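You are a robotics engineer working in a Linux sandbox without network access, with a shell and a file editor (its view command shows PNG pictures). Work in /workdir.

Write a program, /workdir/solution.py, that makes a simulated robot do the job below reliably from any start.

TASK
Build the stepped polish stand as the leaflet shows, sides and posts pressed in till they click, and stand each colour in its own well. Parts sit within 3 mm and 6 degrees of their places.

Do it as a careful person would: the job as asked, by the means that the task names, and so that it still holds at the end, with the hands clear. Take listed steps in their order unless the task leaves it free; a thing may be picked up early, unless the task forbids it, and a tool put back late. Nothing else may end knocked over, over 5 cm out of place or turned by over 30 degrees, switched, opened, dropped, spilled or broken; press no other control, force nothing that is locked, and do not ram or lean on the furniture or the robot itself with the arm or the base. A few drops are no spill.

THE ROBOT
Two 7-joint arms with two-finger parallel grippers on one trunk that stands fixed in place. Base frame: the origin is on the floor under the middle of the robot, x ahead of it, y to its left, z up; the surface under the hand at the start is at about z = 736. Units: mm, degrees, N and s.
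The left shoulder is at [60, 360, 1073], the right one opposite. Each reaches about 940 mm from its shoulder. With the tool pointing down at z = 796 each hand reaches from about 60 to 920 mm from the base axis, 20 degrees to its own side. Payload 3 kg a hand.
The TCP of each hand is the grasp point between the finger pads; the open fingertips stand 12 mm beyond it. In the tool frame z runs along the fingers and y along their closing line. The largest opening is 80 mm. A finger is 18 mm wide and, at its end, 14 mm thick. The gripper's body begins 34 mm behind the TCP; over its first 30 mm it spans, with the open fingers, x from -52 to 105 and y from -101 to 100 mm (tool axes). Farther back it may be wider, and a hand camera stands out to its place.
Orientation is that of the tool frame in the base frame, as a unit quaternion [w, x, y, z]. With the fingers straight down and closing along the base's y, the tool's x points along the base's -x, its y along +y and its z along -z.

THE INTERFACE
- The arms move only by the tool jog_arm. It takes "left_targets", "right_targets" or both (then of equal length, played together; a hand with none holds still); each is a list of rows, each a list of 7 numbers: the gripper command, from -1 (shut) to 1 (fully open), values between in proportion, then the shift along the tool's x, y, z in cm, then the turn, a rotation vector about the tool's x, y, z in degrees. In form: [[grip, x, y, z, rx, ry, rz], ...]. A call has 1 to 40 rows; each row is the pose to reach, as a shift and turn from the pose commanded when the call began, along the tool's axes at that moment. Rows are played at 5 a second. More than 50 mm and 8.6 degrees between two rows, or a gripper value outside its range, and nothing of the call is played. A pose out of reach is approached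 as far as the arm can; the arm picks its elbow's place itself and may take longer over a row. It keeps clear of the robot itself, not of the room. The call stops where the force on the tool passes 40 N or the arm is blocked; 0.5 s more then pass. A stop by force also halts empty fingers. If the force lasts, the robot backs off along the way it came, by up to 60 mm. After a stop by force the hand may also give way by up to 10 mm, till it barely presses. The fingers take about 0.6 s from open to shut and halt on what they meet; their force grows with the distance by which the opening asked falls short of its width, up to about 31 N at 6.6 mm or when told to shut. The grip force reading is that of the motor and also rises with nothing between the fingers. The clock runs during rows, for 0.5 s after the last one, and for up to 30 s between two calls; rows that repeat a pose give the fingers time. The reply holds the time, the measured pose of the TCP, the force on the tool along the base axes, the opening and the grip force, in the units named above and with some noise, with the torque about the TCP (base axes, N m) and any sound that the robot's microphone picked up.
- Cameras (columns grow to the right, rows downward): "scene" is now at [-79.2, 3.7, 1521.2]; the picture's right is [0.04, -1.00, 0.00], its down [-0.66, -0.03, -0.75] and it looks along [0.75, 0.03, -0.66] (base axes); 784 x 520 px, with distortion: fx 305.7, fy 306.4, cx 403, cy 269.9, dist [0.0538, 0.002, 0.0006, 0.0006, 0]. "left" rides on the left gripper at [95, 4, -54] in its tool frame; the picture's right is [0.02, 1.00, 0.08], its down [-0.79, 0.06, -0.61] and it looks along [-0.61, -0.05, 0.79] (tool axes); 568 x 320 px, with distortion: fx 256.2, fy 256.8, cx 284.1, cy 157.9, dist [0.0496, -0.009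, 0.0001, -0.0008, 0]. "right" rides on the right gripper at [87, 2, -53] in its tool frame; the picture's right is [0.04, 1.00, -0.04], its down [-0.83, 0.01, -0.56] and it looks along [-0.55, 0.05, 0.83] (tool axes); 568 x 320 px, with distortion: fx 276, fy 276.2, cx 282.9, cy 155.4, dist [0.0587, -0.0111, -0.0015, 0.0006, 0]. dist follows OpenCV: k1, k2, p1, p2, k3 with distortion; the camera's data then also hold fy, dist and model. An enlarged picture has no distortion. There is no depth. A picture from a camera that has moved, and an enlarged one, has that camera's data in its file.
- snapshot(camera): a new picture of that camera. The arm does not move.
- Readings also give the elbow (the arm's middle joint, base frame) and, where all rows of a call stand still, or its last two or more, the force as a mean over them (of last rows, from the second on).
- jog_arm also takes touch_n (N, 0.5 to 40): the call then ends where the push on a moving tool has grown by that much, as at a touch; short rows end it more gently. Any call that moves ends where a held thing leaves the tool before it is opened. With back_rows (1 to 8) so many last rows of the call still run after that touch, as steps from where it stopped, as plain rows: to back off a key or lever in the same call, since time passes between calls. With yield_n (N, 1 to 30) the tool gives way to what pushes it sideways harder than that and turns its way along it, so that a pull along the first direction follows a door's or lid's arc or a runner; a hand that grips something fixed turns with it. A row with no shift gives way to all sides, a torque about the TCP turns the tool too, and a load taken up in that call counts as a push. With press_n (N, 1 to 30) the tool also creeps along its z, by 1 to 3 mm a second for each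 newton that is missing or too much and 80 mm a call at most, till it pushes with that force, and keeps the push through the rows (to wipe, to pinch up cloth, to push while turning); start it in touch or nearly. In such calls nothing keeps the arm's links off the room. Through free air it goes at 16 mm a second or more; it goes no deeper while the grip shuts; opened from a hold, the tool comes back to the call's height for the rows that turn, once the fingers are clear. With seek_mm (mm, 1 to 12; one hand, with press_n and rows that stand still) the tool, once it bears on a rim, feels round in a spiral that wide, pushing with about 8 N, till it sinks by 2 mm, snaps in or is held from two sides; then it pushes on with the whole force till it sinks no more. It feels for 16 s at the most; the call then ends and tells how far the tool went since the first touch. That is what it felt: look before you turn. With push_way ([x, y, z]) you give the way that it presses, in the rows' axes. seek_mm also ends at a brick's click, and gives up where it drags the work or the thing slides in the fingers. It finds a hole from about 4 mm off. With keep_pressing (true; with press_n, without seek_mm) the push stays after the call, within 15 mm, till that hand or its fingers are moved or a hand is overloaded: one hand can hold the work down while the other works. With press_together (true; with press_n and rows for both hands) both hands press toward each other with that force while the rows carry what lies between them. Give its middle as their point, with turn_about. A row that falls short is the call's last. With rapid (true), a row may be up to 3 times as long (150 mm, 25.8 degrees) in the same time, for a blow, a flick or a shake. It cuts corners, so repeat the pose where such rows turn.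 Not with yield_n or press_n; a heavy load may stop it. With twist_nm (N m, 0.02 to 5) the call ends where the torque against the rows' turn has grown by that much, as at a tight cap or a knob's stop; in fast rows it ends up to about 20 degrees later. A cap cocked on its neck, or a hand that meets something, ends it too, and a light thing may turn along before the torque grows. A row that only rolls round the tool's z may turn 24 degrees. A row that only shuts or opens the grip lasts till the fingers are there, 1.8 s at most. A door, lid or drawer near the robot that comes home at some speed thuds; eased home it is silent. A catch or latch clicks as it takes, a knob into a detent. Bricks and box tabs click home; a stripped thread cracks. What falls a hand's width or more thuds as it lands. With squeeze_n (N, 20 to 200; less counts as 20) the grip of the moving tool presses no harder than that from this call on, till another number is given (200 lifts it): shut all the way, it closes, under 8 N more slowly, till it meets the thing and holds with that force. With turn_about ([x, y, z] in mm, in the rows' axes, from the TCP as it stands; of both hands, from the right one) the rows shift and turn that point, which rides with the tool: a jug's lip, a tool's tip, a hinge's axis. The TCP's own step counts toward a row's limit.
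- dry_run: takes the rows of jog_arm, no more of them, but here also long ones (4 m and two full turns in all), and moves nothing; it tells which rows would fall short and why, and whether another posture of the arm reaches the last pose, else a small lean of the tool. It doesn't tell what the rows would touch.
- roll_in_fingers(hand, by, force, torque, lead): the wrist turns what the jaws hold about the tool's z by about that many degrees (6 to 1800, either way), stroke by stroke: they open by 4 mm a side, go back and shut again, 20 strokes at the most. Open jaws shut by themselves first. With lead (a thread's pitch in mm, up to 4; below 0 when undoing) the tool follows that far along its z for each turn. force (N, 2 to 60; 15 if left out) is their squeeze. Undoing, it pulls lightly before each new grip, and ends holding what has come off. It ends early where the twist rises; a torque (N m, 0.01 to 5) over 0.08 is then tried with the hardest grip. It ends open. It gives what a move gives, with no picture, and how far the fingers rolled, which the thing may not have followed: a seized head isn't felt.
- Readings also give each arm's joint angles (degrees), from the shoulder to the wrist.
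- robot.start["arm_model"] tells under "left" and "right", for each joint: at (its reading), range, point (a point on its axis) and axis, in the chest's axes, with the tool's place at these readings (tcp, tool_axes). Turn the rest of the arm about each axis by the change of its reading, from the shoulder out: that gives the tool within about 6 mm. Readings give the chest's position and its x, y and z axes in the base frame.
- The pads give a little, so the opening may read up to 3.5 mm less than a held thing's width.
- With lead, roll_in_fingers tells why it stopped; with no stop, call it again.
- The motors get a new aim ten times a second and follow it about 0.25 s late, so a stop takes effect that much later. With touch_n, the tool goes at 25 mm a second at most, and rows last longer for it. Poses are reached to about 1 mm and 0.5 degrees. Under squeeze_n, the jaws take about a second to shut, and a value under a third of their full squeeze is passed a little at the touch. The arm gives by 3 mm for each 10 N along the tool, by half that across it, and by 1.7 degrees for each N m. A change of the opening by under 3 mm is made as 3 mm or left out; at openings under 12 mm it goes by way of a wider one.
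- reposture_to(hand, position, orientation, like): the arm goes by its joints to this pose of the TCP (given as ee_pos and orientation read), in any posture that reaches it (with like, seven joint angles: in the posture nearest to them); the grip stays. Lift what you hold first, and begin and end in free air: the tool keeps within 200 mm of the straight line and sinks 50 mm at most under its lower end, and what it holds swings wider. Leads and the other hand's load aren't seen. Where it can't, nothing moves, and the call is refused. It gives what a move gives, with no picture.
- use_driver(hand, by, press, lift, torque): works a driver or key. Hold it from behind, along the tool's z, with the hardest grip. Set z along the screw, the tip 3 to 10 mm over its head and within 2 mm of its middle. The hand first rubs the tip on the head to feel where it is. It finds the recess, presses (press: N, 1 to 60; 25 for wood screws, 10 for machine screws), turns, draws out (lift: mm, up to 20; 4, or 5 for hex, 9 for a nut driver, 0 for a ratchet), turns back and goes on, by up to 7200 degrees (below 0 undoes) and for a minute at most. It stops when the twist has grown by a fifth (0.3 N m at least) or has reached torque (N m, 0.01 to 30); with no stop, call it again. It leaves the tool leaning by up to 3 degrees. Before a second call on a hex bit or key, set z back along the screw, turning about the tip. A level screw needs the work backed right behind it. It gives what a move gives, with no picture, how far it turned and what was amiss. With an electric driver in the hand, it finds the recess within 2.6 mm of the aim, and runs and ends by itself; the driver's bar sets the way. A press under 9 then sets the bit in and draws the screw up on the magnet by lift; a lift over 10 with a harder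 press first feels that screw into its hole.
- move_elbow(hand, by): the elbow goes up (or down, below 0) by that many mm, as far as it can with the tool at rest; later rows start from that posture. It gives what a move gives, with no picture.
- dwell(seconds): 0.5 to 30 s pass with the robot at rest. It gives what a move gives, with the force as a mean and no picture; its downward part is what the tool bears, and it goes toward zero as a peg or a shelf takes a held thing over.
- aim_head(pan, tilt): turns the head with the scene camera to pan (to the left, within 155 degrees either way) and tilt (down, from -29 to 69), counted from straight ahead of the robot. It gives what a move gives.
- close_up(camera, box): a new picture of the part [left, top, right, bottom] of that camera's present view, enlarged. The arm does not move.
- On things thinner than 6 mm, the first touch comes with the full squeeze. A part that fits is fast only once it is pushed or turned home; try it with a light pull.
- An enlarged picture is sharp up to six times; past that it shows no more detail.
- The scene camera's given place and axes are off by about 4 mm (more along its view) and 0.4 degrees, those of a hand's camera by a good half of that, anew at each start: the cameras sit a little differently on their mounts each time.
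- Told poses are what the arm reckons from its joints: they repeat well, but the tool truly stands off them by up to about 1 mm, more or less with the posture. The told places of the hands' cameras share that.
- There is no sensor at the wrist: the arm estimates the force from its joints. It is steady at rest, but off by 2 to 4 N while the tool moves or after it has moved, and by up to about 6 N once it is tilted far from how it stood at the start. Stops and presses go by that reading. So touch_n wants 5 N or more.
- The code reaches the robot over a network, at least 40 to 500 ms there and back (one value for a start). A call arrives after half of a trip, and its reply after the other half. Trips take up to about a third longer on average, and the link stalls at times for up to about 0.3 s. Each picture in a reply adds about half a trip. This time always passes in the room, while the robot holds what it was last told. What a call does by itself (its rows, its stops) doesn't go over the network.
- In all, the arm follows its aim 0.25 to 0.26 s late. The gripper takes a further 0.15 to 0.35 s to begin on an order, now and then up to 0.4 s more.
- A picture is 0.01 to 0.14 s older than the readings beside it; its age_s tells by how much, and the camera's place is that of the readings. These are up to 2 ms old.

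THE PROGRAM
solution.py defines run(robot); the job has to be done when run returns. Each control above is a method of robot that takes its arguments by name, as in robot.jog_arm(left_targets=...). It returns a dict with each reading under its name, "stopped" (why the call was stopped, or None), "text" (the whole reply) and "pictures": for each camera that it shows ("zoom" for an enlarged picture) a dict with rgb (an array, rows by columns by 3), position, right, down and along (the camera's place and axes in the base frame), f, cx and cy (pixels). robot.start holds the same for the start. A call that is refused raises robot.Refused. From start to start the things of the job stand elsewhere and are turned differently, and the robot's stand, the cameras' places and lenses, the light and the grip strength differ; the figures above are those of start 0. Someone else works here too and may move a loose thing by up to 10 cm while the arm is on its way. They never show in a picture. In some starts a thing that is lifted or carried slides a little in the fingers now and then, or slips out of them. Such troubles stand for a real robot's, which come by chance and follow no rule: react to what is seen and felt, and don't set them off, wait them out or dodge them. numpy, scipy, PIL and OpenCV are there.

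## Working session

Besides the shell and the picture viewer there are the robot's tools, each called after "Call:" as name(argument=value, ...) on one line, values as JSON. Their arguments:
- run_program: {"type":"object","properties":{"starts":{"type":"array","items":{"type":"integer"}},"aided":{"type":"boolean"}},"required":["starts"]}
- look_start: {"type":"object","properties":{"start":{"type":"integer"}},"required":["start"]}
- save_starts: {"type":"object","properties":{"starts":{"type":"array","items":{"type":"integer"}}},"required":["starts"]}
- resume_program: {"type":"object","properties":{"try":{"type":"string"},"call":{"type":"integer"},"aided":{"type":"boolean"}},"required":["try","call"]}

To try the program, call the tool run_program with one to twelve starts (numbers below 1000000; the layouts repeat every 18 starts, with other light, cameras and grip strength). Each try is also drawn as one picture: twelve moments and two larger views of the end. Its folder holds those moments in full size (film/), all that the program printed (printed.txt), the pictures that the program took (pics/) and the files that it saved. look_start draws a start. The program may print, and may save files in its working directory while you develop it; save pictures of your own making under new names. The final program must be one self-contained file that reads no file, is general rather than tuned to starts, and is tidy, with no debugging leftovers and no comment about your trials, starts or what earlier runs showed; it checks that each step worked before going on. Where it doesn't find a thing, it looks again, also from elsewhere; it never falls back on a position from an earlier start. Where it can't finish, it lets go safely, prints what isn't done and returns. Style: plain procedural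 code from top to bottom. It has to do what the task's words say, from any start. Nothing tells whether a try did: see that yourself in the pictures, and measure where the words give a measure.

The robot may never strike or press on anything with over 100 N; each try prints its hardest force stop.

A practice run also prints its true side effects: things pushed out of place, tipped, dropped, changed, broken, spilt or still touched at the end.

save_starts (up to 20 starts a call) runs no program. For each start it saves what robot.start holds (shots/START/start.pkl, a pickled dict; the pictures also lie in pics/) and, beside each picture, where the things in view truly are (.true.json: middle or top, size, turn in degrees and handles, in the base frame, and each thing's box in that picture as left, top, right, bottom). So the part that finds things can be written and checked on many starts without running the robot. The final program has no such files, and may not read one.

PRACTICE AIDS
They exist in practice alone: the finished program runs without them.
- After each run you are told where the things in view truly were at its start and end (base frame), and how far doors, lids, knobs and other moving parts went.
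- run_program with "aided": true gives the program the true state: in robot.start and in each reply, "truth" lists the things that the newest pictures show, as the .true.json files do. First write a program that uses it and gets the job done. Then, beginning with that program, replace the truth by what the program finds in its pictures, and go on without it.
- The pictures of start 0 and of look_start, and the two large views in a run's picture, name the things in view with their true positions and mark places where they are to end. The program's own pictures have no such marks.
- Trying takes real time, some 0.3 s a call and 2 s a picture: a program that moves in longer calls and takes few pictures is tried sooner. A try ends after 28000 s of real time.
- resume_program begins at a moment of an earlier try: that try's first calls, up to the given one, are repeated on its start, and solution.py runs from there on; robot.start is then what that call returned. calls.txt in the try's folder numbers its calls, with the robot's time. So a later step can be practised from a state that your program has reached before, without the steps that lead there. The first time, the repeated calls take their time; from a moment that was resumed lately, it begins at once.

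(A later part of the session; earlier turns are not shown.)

Call:
run_program(starts=[13,14,15,16,17,8])

```text
start 13: the program ran to its end; ended at 53 s after 21 calls; force stops 0; side effects: none; picture: runs/014_start13/film.png
truly, at the start (base frame, mm): header sign middle [850.0, 135.0, 774.0], turned 86.0 degrees; bottle ledge middle [649.0, 149.0, 755.0], turned 77.0 degrees; black tester bottle middle [673.0, -321.0, 785.0], turned 125.0 degrees; beige tester bottle middle [644.0, -392.0, 785.0], turned 28.0 degrees; pink tester bottle middle [613.0, -244.0, 785.0], turned 109.0 degrees; red tester bottle middle [567.0, -239.0, 785.0], turned 58.0 degrees; bottle ledge middle [715.0, 142.0, 755.0], turned 81.0 degrees; white tester bottle middle [660.0, -258.0, 785.0], turned 69.0 degrees; orange tester bottle middle [597.0, -374.0, 785.0], turned 81.0 degrees; blue tester bottle middle [559.0, -330.0, 785.0], turned -126.0 degrees; teal tester bottle middle [522.0, -386.0, 785.0], turned -35.0 degrees; bottle ledge middle [778.0, 132.0, 755.0], turned 77.0 degrees; green tester bottle middle [586.0, -435.0, 785.0], turned -123.0 degrees; purple tester bottle middle [513.0, -426.0, 785.0], turned 89.0 degrees; brown tester bottle middle [620.0, -314.0, 785.0], turned 25.0 degrees; yellow tester bottle middle [647.0, -474.0, 785.0], turned 123.0 degrees
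truly, at the end (base frame, mm): header sign middle [850.0, 135.0, 774.0], turned 86.0 degrees; bottle ledge middle [649.0, 149.0, 755.0], turned 77.0 degrees; black tester bottle middle [673.0, -321.0, 785.0], turned 125.0 degrees; beige tester bottle middle [644.0, -392.0, 785.0], turned 28.0 degrees; pink tester bottle middle [613.0, -244.0, 785.0], turned 109.0 degrees; red tester bottle middle [567.0, -239.0, 785.0], turned 58.0 degrees; bottle ledge middle [715.0, 142.0, 755.0], turned 81.0 degrees; white tester bottle middle [660.0, -258.0, 785.0], turned 69.0 degrees; orange tester bottle middle [597.0, -374.0, 785.0], turned 81.0 degrees; blue tester bottle middle [559.0, -330.0, 785.0], turned -126.0 degrees; teal tester bottle middle [522.0, -386.0, 785.0], turned -35.0 degrees; bottle ledge middle [778.0, 132.0, 755.0], turned 77.0 degrees; green tester bottle middle [586.0, -435.0, 785.0], turned -123.0 degrees; purple tester bottle middle [513.0, -426.0, 785.0], turned 89.0 degrees; brown tester bottle middle [620.0, -314.0, 785.0], turned 25.0 degrees; yellow tester bottle middle [647.0, -474.0, 785.0], turned 123.0 degrees

start 14: the program ran to its end; ended at 58 s after 21 calls; force stops 0; side effects: none; picture: runs/014_start14/film.png
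truly, at the start (base frame, mm): header sign middle [722.0, 456.0, 771.0], turned 105.0 degrees; bottle ledge middle [521.0, 416.0, 752.0], turned 106.0 degrees; green tester bottle middle [702.0, -164.0, 781.0], turned 177.0 degrees; beige tester bottle middle [733.0, -29.0, 781.0], turned 174.0 degrees; pink tester bottle middle [648.0, 13.0, 781.0], turned 3.0 degrees; red tester bottle middle [605.0, -12.0, 781.0], turned 155.0 degrees; bottle ledge middle [600.0, 400.0, 752.0], turned -84.0 degrees; blue tester bottle middle [685.0, -34.0, 781.0], turned 17.0 degrees; teal tester bottle middle [772.0, -139.0, 781.0], turned -70.0 degrees; black tester bottle middle [659.0, -156.0, 781.0], turned -37.0 degrees; orange tester bottle middle [713.0, 35.0, 781.0], turned 79.0 degrees; bottle ledge middle [669.0, 432.0, 752.0], turned 101.0 degrees; purple tester bottle middle [752.0, -82.0, 781.0], turned 0.0 degrees; white tester bottle middle [680.0, -121.0, 781.0], turned -127.0 degrees; brown tester bottle middle [627.0, -126.0, 781.0], turned -60.0 degrees; yellow tester bottle middle [617.0, -64.0, 781.0], turned 26.0 degrees
truly, at the end (base frame, mm): header sign middle [722.0, 456.0, 771.0], turned 105.0 degrees; bottle ledge middle [521.0, 416.0, 752.0], turned 106.0 degrees; green tester bottle middle [702.0, -164.0, 781.0], turned 177.0 degrees; beige tester bottle middle [733.0, -29.0, 781.0], turned 174.0 degrees; pink tester bottle middle [648.0, 13.0, 781.0], turned 3.0 degrees; red tester bottle middle [605.0, -12.0, 781.0], turned 155.0 degrees; bottle ledge middle [600.0, 400.0, 752.0], turned -84.0 degrees; blue tester bottle middle [685.0, -34.0, 781.0], turned 17.0 degrees; teal tester bottle middle [772.0, -139.0, 781.0], turned -70.0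 degrees; black tester bottle middle [659.0, -156.0, 781.0], turned -37.0 degrees; orange tester bottle middle [713.0, 35.0, 781.0], turned 79.0 degrees; bottle ledge middle [669.0, 432.0, 752.0], turned 101.0 degrees; purple tester bottle middle [752.0, -82.0, 781.0], turned 0.0 degrees; white tester bottle middle [680.0, -121.0, 781.0], turned -127.0 degrees; brown tester bottle middle [627.0, -126.0, 781.0], turned -60.0 degrees; yellow tester bottle middle [617.0, -64.0, 781.0], turned 26.0 degrees

start 15: the program ran to its end; ended at 51 s after 21 calls; force stops 0; side effects: none; picture: runs/014_start15/film.png
truly, at the start (base frame, mm): header sign middle [796.0, 333.0, 765.0], turned 91.0 degrees; bottle ledge middle [588.0, 326.0, 746.0], turned -68.0 degrees; black tester bottle middle [732.0, -85.0, 776.0], turned -31.0 degrees; beige tester bottle middle [709.0, -282.0, 776.0], turned 118.0 degrees; pink tester bottle middle [630.0, -119.0, 776.0], turned 151.0 degrees; red tester bottle middle [617.0, -215.0, 776.0], turned -131.0 degrees; bottle ledge middle [653.0, 334.0, 746.0], turned -71.0 degrees; white tester bottle middle [752.0, -138.0, 776.0], turned -162.0 degrees; orange tester bottle middle [637.0, -164.0, 776.0], turned 44.0 degrees; blue tester bottle middle [682.0, -210.0, 776.0], turned 68.0 degrees; teal tester bottle middle [695.0, -156.0, 776.0], turned 29.0 degrees; bottle ledge middle [732.0, 327.0, 746.0], turned -75.0 degrees; green tester bottle middle [667.0, -96.0, 776.0], turned 155.0 degrees; purple tester bottle middle [738.0, -219.0, 776.0], turned -31.0 degrees; brown tester bottle middle [752.0, -266.0, 776.0], turned 41.0 degrees; yellow tester bottle middle [624.0, -297.0, 776.0], turned -26.0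 degrees
truly, at the end (base frame, mm): header sign middle [796.0, 333.0, 765.0], turned 91.0 degrees; bottle ledge middle [588.0, 326.0, 746.0], turned -68.0 degrees; black tester bottle middle [732.0, -85.0, 776.0], turned -31.0 degrees; beige tester bottle middle [709.0, -282.0, 776.0], turned 118.0 degrees; pink tester bottle middle [630.0, -119.0, 776.0], turned 151.0 degrees; red tester bottle middle [617.0, -215.0, 776.0], turned -131.0 degrees; bottle ledge middle [653.0, 334.0, 746.0], turned -71.0 degrees; white tester bottle middle [752.0, -138.0, 776.0], turned -162.0 degrees; orange tester bottle middle [637.0, -164.0, 776.0], turned 44.0 degrees; blue tester bottle middle [682.0, -210.0, 776.0], turned 68.0 degrees; teal tester bottle middle [695.0, -156.0, 776.0], turned 29.0 degrees; bottle ledge middle [732.0, 327.0, 746.0], turned -75.0 degrees; green tester bottle middle [667.0, -96.0, 776.0], turned 155.0 degrees; purple tester bottle middle [738.0, -219.0, 776.0], turned -31.0 degrees; brown tester bottle middle [752.0, -266.0, 776.0], turned 41.0 degrees; yellow tester bottle middle [624.0, -297.0, 776.0], turned -26.0 degrees

start 16: the program ran to its end; ended at 51 s after 21 calls; force stops 0; side effects: none; picture: runs/014_start16/film.png
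truly, at the start (base frame, mm): header sign middle [857.0, 264.0, 774.0], turned 88.0 degrees; bottle ledge middle [648.0, 258.0, 754.0], turned 92.0 degrees; purple tester bottle middle [710.0, -213.0, 785.0], turned -14.0 degrees; beige tester bottle middle [649.0, -176.0, 785.0], turned -159.0 degrees; pink tester bottle middle [722.0, -309.0, 785.0], turned 114.0 degrees; red tester bottle middle [732.0, -147.0, 785.0], turned -161.0 degrees; bottle ledge middle [719.0, 259.0, 754.0], turned 89.0 degrees; black tester bottle middle [600.0, -202.0, 785.0], turned 74.0 degrees; orange tester bottle middle [588.0, -272.0, 785.0], turned -51.0 degrees; blue tester bottle middle [715.0, -368.0, 785.0], turned 129.0 degrees; green tester bottle middle [603.0, -363.0, 785.0], turned -7.0 degrees; bottle ledge middle [780.0, 267.0, 754.0], turned 88.0 degrees; white tester bottle middle [592.0, -148.0, 785.0], turned -91.0 degrees; yellow tester bottle middle [640.0, -340.0, 785.0], turned 173.0 degrees; brown tester bottle middle [649.0, -233.0, 785.0], turned 25.0 degrees; teal tester bottle middle [643.0, -295.0, 785.0], turned 140.0 degrees
truly, at the end (base frame, mm): header sign middle [857.0, 264.0, 774.0], turned 88.0 degrees; bottle ledge middle [648.0, 258.0, 754.0], turned 92.0 degrees; purple tester bottle middle [710.0, -213.0, 785.0], turned -14.0 degrees; beige tester bottle middle [649.0, -176.0, 785.0], turned -159.0 degrees; pink tester bottle middle [722.0, -309.0, 785.0], turned 114.0 degrees; red tester bottle middle [732.0, -147.0, 785.0], turned -161.0 degrees; bottle ledge middle [719.0, 259.0, 754.0], turned 89.0 degrees; black tester bottle middle [600.0, -202.0, 785.0], turned 74.0 degrees; orange tester bottle middle [588.0, -272.0, 785.0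], turned -51.0 degrees; blue tester bottle middle [715.0, -368.0, 785.0], turned 129.0 degrees; green tester bottle middle [603.0, -363.0, 785.0], turned -7.0 degrees; bottle ledge middle [780.0, 267.0, 754.0], turned 88.0 degrees; white tester bottle middle [592.0, -148.0, 785.0], turned -91.0 degrees; yellow tester bottle middle [640.0, -340.0, 785.0], turned 173.0 degrees; brown tester bottle middle [649.0, -233.0, 785.0], turned 25.0 degrees; teal tester bottle middle [643.0, -295.0, 785.0], turned 140.0 degrees

start 17: the program ran to its end; ended at 50 s after 21 calls; force stops 0; side effects: none; picture: runs/014_start17/film.png
truly, at the start (base frame, mm): header sign middle [764.0, 414.0, 774.0], turned 100.0 degrees; bottle ledge middle [522.0, 388.0, 754.0], turned 101.0 degrees; green tester bottle middle [755.0, -234.0, 784.0], turned -97.0 degrees; beige tester bottle middle [686.0, -93.0, 784.0], turned -118.0 degrees; pink tester bottle middle [754.0, -134.0, 784.0], turned 91.0 degrees; red tester bottle middle [607.0, -124.0, 784.0], turned -149.0 degrees; bottle ledge middle [607.0, 383.0, 754.0], turned 103.0 degrees; blue tester bottle middle [656.0, -53.0, 784.0], turned 163.0 degrees; teal tester bottle middle [633.0, -161.0, 784.0], turned 178.0 degrees; black tester bottle middle [625.0, -245.0, 784.0], turned -115.0 degrees; orange tester bottle middle [733.0, -94.0, 784.0], turned 74.0 degrees; bottle ledge middle [697.0, 396.0, 754.0], turned 108.0 degrees; purple tester bottle middle [686.0, -208.0, 784.0], turned -117.0 degrees; white tester bottle middle [613.0, -68.0, 784.0], turned 82.0 degrees; brown tester bottle middle [674.0, -164.0, 784.0], turned -108.0 degrees; yellow tester bottle middle [736.0, -51.0, 784.0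], turned -78.0 degrees
truly, at the end (base frame, mm): header sign middle [764.0, 414.0, 774.0], turned 100.0 degrees; bottle ledge middle [522.0, 388.0, 754.0], turned 101.0 degrees; green tester bottle middle [755.0, -234.0, 784.0], turned -97.0 degrees; beige tester bottle middle [686.0, -93.0, 784.0], turned -118.0 degrees; pink tester bottle middle [754.0, -134.0, 784.0], turned 91.0 degrees; red tester bottle middle [607.0, -124.0, 784.0], turned -149.0 degrees; bottle ledge middle [607.0, 383.0, 754.0], turned 103.0 degrees; blue tester bottle middle [656.0, -53.0, 784.0], turned 163.0 degrees; teal tester bottle middle [633.0, -161.0, 784.0], turned 178.0 degrees; black tester bottle middle [625.0, -245.0, 784.0], turned -115.0 degrees; orange tester bottle middle [733.0, -94.0, 784.0], turned 74.0 degrees; bottle ledge middle [697.0, 396.0, 754.0], turned 108.0 degrees; purple tester bottle middle [686.0, -208.0, 784.0], turned -117.0 degrees; white tester bottle middle [613.0, -68.0, 784.0], turned 82.0 degrees; brown tester bottle middle [674.0, -164.0, 784.0], turned -108.0 degrees; yellow tester bottle middle [736.0, -51.0, 784.0], turned -78.0 degrees

start 8: the program ran to its end; ended at 16 s after 6 calls; force stops 0; side effects: none; picture: runs/014_start8/film.png
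truly, at the start (base frame, mm): header sign middle [585.0, 645.0, 768.0], turned 121.0 degrees; bottle ledge middle [417.0, 528.0, 749.0], turned -59.0 degrees; green tester bottle middle [708.0, 253.0, 778.0], turned 165.0 degrees; beige tester bottle middle [772.0, 149.0, 778.0], turned -25.0 degrees; pink tester bottle middle [786.0, 96.0, 778.0], turned 164.0 degrees; red tester bottle middle [658.0, 163.0, 778.0], turned 25.0 degrees; bottle ledge middle [473.0, 571.0, 749.0], turned 118.0 degrees; blue tester bottle middle [699.0, 45.0, 778.0], turned -51.0 degrees; teal tester bottle middle [602.0, 184.0, 778.0], turned -100.0 degrees; black tester bottle middle [662.0, 96.0, 778.0], turned -167.0 degrees; orange tester bottle middle [741.0, 39.0, 778.0], turned 62.0 degrees; bottle ledge middle [523.0, 620.0, 749.0], turned 127.0 degrees; purple tester bottle middle [623.0, 121.0, 778.0], turned 136.0 degrees; white tester bottle middle [702.0, 108.0, 778.0], turned 176.0 degrees; brown tester bottle middle [639.0, 210.0, 778.0], turned 153.0 degrees; yellow tester bottle middle [745.0, 193.0, 778.0], turned 162.0 degrees
truly, at the end (base frame, mm): header sign middle [585.0, 645.0, 768.0], turned 121.0 degrees; bottle ledge middle [417.0, 528.0, 749.0], turned -59.0 degrees; green tester bottle middle [708.0, 253.0, 778.0], turned 165.0 degrees; beige tester bottle middle [772.0, 149.0, 778.0], turned -25.0 degrees; pink tester bottle middle [786.0, 96.0, 778.0], turned 164.0 degrees; red tester bottle middle [658.0, 163.0, 778.0], turned 25.0 degrees; bottle ledge middle [473.0, 571.0, 749.0], turned 118.0 degrees; blue tester bottle middle [699.0, 45.0, 778.0], turned -51.0 degrees; teal tester bottle middle [602.0, 184.0, 778.0], turned -100.0 degrees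; black tester bottle middle [662.0, 96.0, 778.0], turned -167.0 degrees; orange tester bottle middle [741.0, 39.0, 778.0], turned 62.0 degrees; bottle ledge middle [523.0, 620.0, 749.0], turned 127.0 degrees; purple tester bottle middle [623.0, 121.0, 778.0], turned 136.0 degrees; white tester bottle middle [702.0, 108.0, 778.0], turned 176.0 degrees; brown tester bottle middle [639.0, 210.0, 778.0], turned 153.0 degrees; yellow tester bottle middle [745.0, 193.0, 778.0], turned 162.0 degrees
```

```bash
cd /workdir && ls dev dev/src runs
```

```text
dev:
build.py
debug.py
env.py
exp007.py
exp012.py
geo.py
lib0.py
lib1.py
meas.py
meas2.py
mont.py
src
t1.py
t2.py
t3.py

dev/src:
a_shapes.py
b_vision.py
c_motion.py
d_survey.py

runs:
002_start0
004_start1
004_start10
004_start11
004_start12
004_start2
004_start3
004_start4
004_start5
004_start6
004_start7
004_start8
004_start9
005_start0
006_start0
007_start0
008_start0
009_start0
010_start0
011_start0
012_start0
013_start0
013_start6
013_start8
014_start13
014_start14
014_start15
014_start16
014_start17
014_start8
```

```bash
cd /workdir/dev && cat src/a_shapes.py && cat build.py debug.py env.py
```

```text
"""Build the stepped polish stand and stand each bottle in the well that the leaflet gives it.

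Every part is found by matching a model of its edges to the pictures. It is looked at again
before it is gripped, once more in the fingers above its place, and after it is let go.
Lengths are in mm and angles in degrees; poses are 4 x 4 matrices in the robot's base frame.
A part's own frame has its origin in the middle of its underside, x towards the back of the
finished stand and y towards its left.
"""
import itertools
from types import SimpleNamespace as Record

import cv2
import numpy as np
from scipy.optimize import linear_sum_assignment
from scipy.spatial.transform import Rotation

X, Y, Z = np.eye(3)
HANDS = ('left', 'right')
job = Record()  # all that is known about the robot and the work; filled in by begin()


# ---------------------------------------------------------------- poses

def shift(*vector):
    T = np.eye(4)
    T[:3, 3] = np.ravel(vector)
    return T


def turn(axis, degrees=1.0):
    T = np.eye(4)
    T[:3, :3] = cv2.Rodrigues(np.radians(np.asarray(axis, float) * degrees))[0]
    return T


def inverse(T):
    return np.linalg.inv(T)


def apply(T, points):
    return points @ T[:3, :3].T + T[:3, 3]


def from_step(step):
    """The pose for a shift and a rotation vector, six numbers in all."""
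    return shift(step[:3]) @ turn(step[3:])


def step_between(A, B):
    """The shift and the rotation vector that lead from pose A to pose B, in A's axes."""
    T = inverse(A) @ B
    return np.r_[T[:3, 3], Rotation.from_matrix(T[:3, :3]).as_rotvec(degrees=True)]


def apart(A, B):
    """The distance and the angle between two poses."""
    step = step_between(A, B)
    return np.linalg.norm(step[:3]), np.linalg.norm(step[3:])


def unit(v):
    return v / np.maximum(np.sqrt((v * v).sum(-1, keepdims=True)), 1e-9)


def bearing(v):
    return np.degrees(np.arctan2(v[1], v[0]))


def wrapped(degrees):
    return (degrees + 180) % 360 - 180


def grid(*axes):
    return np.stack(np.meshgrid(*axes, indexing='ij'), -1).reshape(-1, len(axes)).astype(float)


# ---------------------------------------------------------------- the parts' shapes
# Sizes are those of the kit's design; job.scale is the measured size of the kit on the table.
# An edge sample holds a point, the edge's direction, the normals of the two faces that meet
# there and, for the outline of a round surface, its radius round that point.

STEPS = ((-47, 26), (0, 56), (47, 86))  # a side's steps: middle and height
BASE_TOP, SEAT_FLOOR = 20, 8
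GROOVE_X, GROOVE_Y, SOCKET_X, SOCKET_Y = -14, 100, 74, 70
POST_TOP, FORK_FLOOR = 184, 166
LEDGE_TOP, WELL_FLOOR = 14, 4
WELLS_Y = (63, 21, -21, -63)
CAP_TOP = 75.5


def line(a, b, normal1, normal2, count=None, radius=0.0):
    a, b = np.array(a, float), np.array(b, float)
    count = count or int(2 + np.linalg.norm(b - a) ** 0.6)
    points = a + (b - a) * np.linspace(0.08, 0.92, count)[:, None]
    return np.c_[points, np.tile(np.r_[unit(b - a), normal1, normal2, radius], (count, 1))]


def rectangle(x0, x1, y0, y1, z, face=Z, outward=1):
    """The four edges of a level face, or with outward = -1 of a hole in it."""
    return [line((x0, y0, z), (x1, y0, z), face, -outward * Y),
            line((x0, y1, z), (x1, y1, z), face, outward * Y),
            line((x0, y0, z), (x0, y1, z), face, -outward * X),
            line((x1, y0, z), (x1, y1, z), face, outward * X)]


def uprights(x, facing, half, z0, z1):
    return [line((x, s * half, z0), (x, s * half, z1), facing * X, s * Y) for s in (-1, 1)]


def ring(x, y, z, radius, count, outward=1):
    angle = np.arange(count) * 2 * np.pi / count
    out = np.c_[np.cos(angle), np.sin(angle), 0 * angle]
    return np.c_[(x, y, z) + radius * out, np.cross(Z, out), np.tile(Z, (count, 1)),
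                 outward * out, 0 * angle]


def flanks(x, z0, z1, radius, count):
    return [line((x, 0, z0), (x, 0, z1), Z, Z, count, s * radius) for s in (-1, 1)]


def skin(low, high, spacing):
    """Points on the faces of a box."""
    points = grid(*(np.linspace(a, b, int((b - a) / spacing) + 2) for a, b in zip(low, high)))
    return points[(np.isclose(points, low) | np.isclose(points, high)).any(1)]


def shape(edges, boxes, tint=None, core=(), points=None, spacing=9):
    """Edge samples, boxes that hold the part, and inner points that show its tint."""
    if points is None:
        points = np.vstack([skin(low, high, spacing) for low, high in boxes])
    return Record(edges=np.vstack(edges), boxes=np.array(boxes, float), tint=tint,
                  core=np.array(core, float), points=points)


def base_shape():
    edges = rectangle(-92, 92, -115, 115, BASE_TOP)
    for s in (-1, 1):
        for x, y, a, b in ((GROOVE_X, s * GROOVE_Y, 71, 5), (SOCKET_X, s * SOCKET_Y, 8.5, 8.5)):
            edges += rectangle(x - a, x + a, y - b, y + b, BASE_TOP, outward=-1)
    return shape(edges, [((-92, -115, 0), (92, 115, BASE_TOP))], 'wood',
                 grid((-80, 0, 80), (-90, -30, 30, 90), [BASE_TOP]))


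def side_shape():
    half, below = 4.4, 0
    edges = rectangle(-70.3, 70.3, -half, half, 0, -Z) + uprights(70.3, 1, half, 0, 86)
    edges.append(line((70.3, -half, 86), (70.3, half, 86), Z, X))
    boxes, core = [], []
    for x, top in STEPS:
        edges += rectangle(x - 23.4, x + 23.4, -half, half, top)[:3]
        edges += uprights(x - 23.4, -1, half, below, top) + flanks(x, top + 2, top + 9, 3, 3)
        boxes += [((x - 23.4, -half, 0), (x + 23.4, half, top)),
                  ((x - 2.6, -2.6, top), (x + 2.6, 2.6, top + 12))]
        core += [(x + dx, 0, top - dz) for dx, dz in ((-17, 6), (17, 6), (0, 16))]
        below = top
    return shape(edges, boxes, 'pink', core + [(62, 0, 50), (35, 0, 45), (62, 0, 25)])


def post_shape():
    half = 7.85
    edges = rectangle(-half, half, -half, half, 0, -Z)
    for s in (-1, 1):
        edges += uprights(s * half, s, half, 0, POST_TOP)
        edges.append(line((s * half, -half, POST_TOP), (s * half, half, POST_TOP), Z, s * X))
        edges.append(line((s * 4.7, -half, POST_TOP), (s * 4.7, half, POST_TOP), Z, Z))
        y, face = s * half, s * Y
        edges.append(line((-3, y, FORK_FLOOR), (3, y, FORK_FLOOR), face, face))
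        edges += [line((x, y, FORK_FLOOR), (x, y, POST_TOP - 3), face, face) for x in (-3, 3)]
    return shape(edges, [((-half, -half, 0), (half, half, POST_TOP))], 'wood',
                 grid([0], [0], np.linspace(178, 35, 12)))


def sign_shape():
    edges = rectangle(-2.5, 2.5, -100, 100, 54) + rectangle(-2.5, 2.5, -100, 100, 0, -Z)
    edges += uprights(-2.5, -1, 100, 0, 54) + uprights(2.5, 1, 100, 0, 54)
    edges.append(line((-2.5, -100, 18.5), (-2.5, 100, 18.5), -X, -X))
    return shape(edges, [((-2.5, -100, 0), (2.5, 100, 54))], 'pink',
                 grid([-2.5], (-92, 92, -72, 72), (8, 13)))


def ledge_shape():
    edges = rectangle(-22, 22, -113, 113, LEDGE_TOP)
    edges += [samples[::3] for samples in rectangle(-22, 22, -113, 113, 0, -Z)]
    edges += [ring(0, y, LEDGE_TOP, 15.5, 20, -1) for y in WELLS_Y]
    edges += [ring(0, y, LEDGE_TOP, 3.65, 10, -1) for y in (-GROOVE_Y, GROOVE_Y)]
    return shape(edges, [((-22, -113, 0), (22, 113, LEDGE_TOP))], 'wood',
                 grid((-15, 15), (-104, 104, -63, 63, -21, 21), [9]))


def bottle_shape():
    edges = [ring(0, 0, CAP_TOP, 8.3, 24)] + flanks(0, 50, 73, 8.65, 8) + flanks(0, 5, 35, 14.5, 8)
    profile = ((0, 14.5), (13, 14.5), (26, 14.5), (39, 14.5), (52, 9), (64, 9), (76, 8.5))
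    return shape(edges, [((-14.5, -14.5, 0), (14.5, 14.5, 42)), ((-9, -9, 42), (9, 9, 76))],
                 points=np.vstack([ring(0, 0, z, r, 14)[:, :3] for z, r in profile]))


def on_chart(x, y):
    """Where the leaflet's view from above shows the point x, y of the base."""
    return np.stack([0 * x, 0.369 * y - 100.3, 0.369 * x + 44.7], -1)


def leaflet_shape():
    """An A3 board with the frames of the steps and the outline of the view from above."""
    strokes = [((0, -200, z), (0, 200, z)) for z in (6.5, 94, 180, 267)]
    strokes += [((0, y, 94 if abs(y) == 100 else 6.5), (0, y, 267)) for y in range(-200, 201, 100)]
    board = np.array([(0, 209, 0), (0, -209, 0), (0, -209, 298), (0, 209, 298)])
    chart = on_chart(np.array([-92, -92, 92, 92]), np.array([115, -115, -115, 115]))
    for corners in (board, chart):
        strokes += zip(corners, np.roll(corners, 1, 0))
    return shape([line(a, b, -X, -X, 14) for a, b in strokes], [((0, -210, 0), (3, 210, 298))],
                 spacing=14)


SHAPES = {'base': base_shape(), 'side': side_shape(), 'post': post_shape(), 'sign': sign_shape(),
          'ledge': ledge_shape(), 'bottle': bottle_shape(), 'leaflet': leaflet_shape()}


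def new_part(kind, T):
    return Record(kind=kind, T=T, placed=False, colour=None)


def size_of(kind):
    return 1.0 if kind == 'leaflet' else job.scale


def points_of(kind, T):
    return apply(T, SHAPES[kind].points * size_of(kind))


def boxes_of(kind):
    return SHAPES[kind].boxes * size_of(kind)


def gap_to(boxes, points):
    """The least distance from the points to the boxes; below 0 if one lies inside."""
    if not len(points):
        return np.inf
    out = np.maximum(boxes[:, None, 0] - points, points - boxes[:, None, 1])
    return (np.sqrt((np.maximum(out, 0) ** 2).sum(-1)) + np.minimum(out.max(-1), 0)).min()


def hand_boxes(hand, opening):
    """Boxes round the fingers, the gripper, its camera and the last link, in the tool's frame."""
    y, camera = opening / 2, job.mount[hand][:3, 3] - 28 * job.mount[hand][:3, 2]
    finger = np.array([((-9, y, -9), (9, y + 14, 12)), ((-10, y + 1, -22), (10, y + 21, -9)),
                       ((-11, y + 1, -36), (11, y + 27, -22))])
    mirrored = np.sort(finger * (1, -1, 1), axis=1)
    body = [((-21, -102, -56), (21, 102, -34)), ((-31, -103, -101), (31, 103, -56)),
            ((-53, -26, -92), (-20, 26, -43)), (camera - 26, camera + 26),
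            ((30, -10, -104), (95, 12, -64)),
            ((-45, -28, -165), (45, 28, -100)), ((-28, -45, -165), (28, 45, -100)),
            ((0, 0, -165), (72, 72, -122))]
    return np.concatenate([finger, mirrored, body])
import glob,sys
def source(): return ''.join(open(f).read() for f in sorted(glob.glob('/workdir/dev/src/*.py')))
if __name__=='__main__':
    s=source()
    for a in sys.argv[1:]: s+='\n\n'+open(f'/workdir/dev/{a}.py').read()
    open('/workdir/solution.py','w').write(s); print(len(s.split('\n')),'lines')
import pickle, time as _time, traceback
np.set_printoptions(precision=2, suppress=True, linewidth=200)
_LOG = []; _SNAP = {}
class _Spy:
    def __init__(s, robot): s._r = robot; s.start = robot.start; s.Refused = robot.Refused; s._keep('start', {}, robot.start)
    def _keep(s, name, kw, r):
        r = dict(r); r['pictures'] = {c: {k: v for k, v in p.items() if k != 'rgb'} for c, p in r.get('pictures', {}).items()}
        _LOG.append((name, kw, r))
    def __getattr__(s, name):
        def call(**kw):
            if name in ('snapshot', 'close_up'): _snap()
            r = getattr(s._r, name)(**kw); s._keep(name, kw, r); return r
        return call
def _snap():
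    _SNAP[len(_LOG)] = pickle.dumps({k: (Record(**dict(vars(v), rgb=None, image=None, edge_distance=None)) if k == 'wide' else v) for k, v in vars(job).items() if k not in ('robot', 'reply')})
def note(*a): print('[%d %.0fs]' % (len(_LOG) - 1, job.reply['time_s']), *[np.round(x, 2) if isinstance(x, (float, np.ndarray, np.floating)) else x for x in a])
_run = run
def run(robot):
    t = _time.process_time()
    try: _run(_Spy(robot))
    except Exception: print(traceback.format_exc())
    finally:
        pickle.dump((_LOG, _SNAP), open('log.pkl', 'wb')); print('cpu', round(_time.process_time() - t)); print(' ' * 3000)
import sys,pickle,time; sys.path.insert(0,'/workdir/dev')
from build import source
open('/tmp/sol.py','w').write(source())
exec(compile(source(),'/tmp/sol.py','exec'),globals())
from mont import mont
np.set_printoptions(precision=2,suppress=True,linewidth=200)
def load(f): return pickle.load(open(f,'rb'))
def draw(view,parts=None,k=1):
    im=cv2.resize(np.clip(view.rgb,0,255).astype(np.uint8),None,fx=k,fy=k,interpolation=cv2.INTER_CUBIC)
    for p in parts or job.parts:
        pts,ac,off,px=measure(p,view,.8); ok=abs(np.nan_to_num(off,nan=9))<np.hypot(.8*px,.4)
        for u,o in zip(project(view,pts),ok): cv2.circle(im,tuple(int(v) for v in np.rint(((u+.5)*k-.5)*8)),10,(0,255,0) if o else (0,80,255),-1,cv2.LINE_AA,3)
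    return im
def xya(T): return np.r_[T[:3,3],bearing(T[:3,0])]
```

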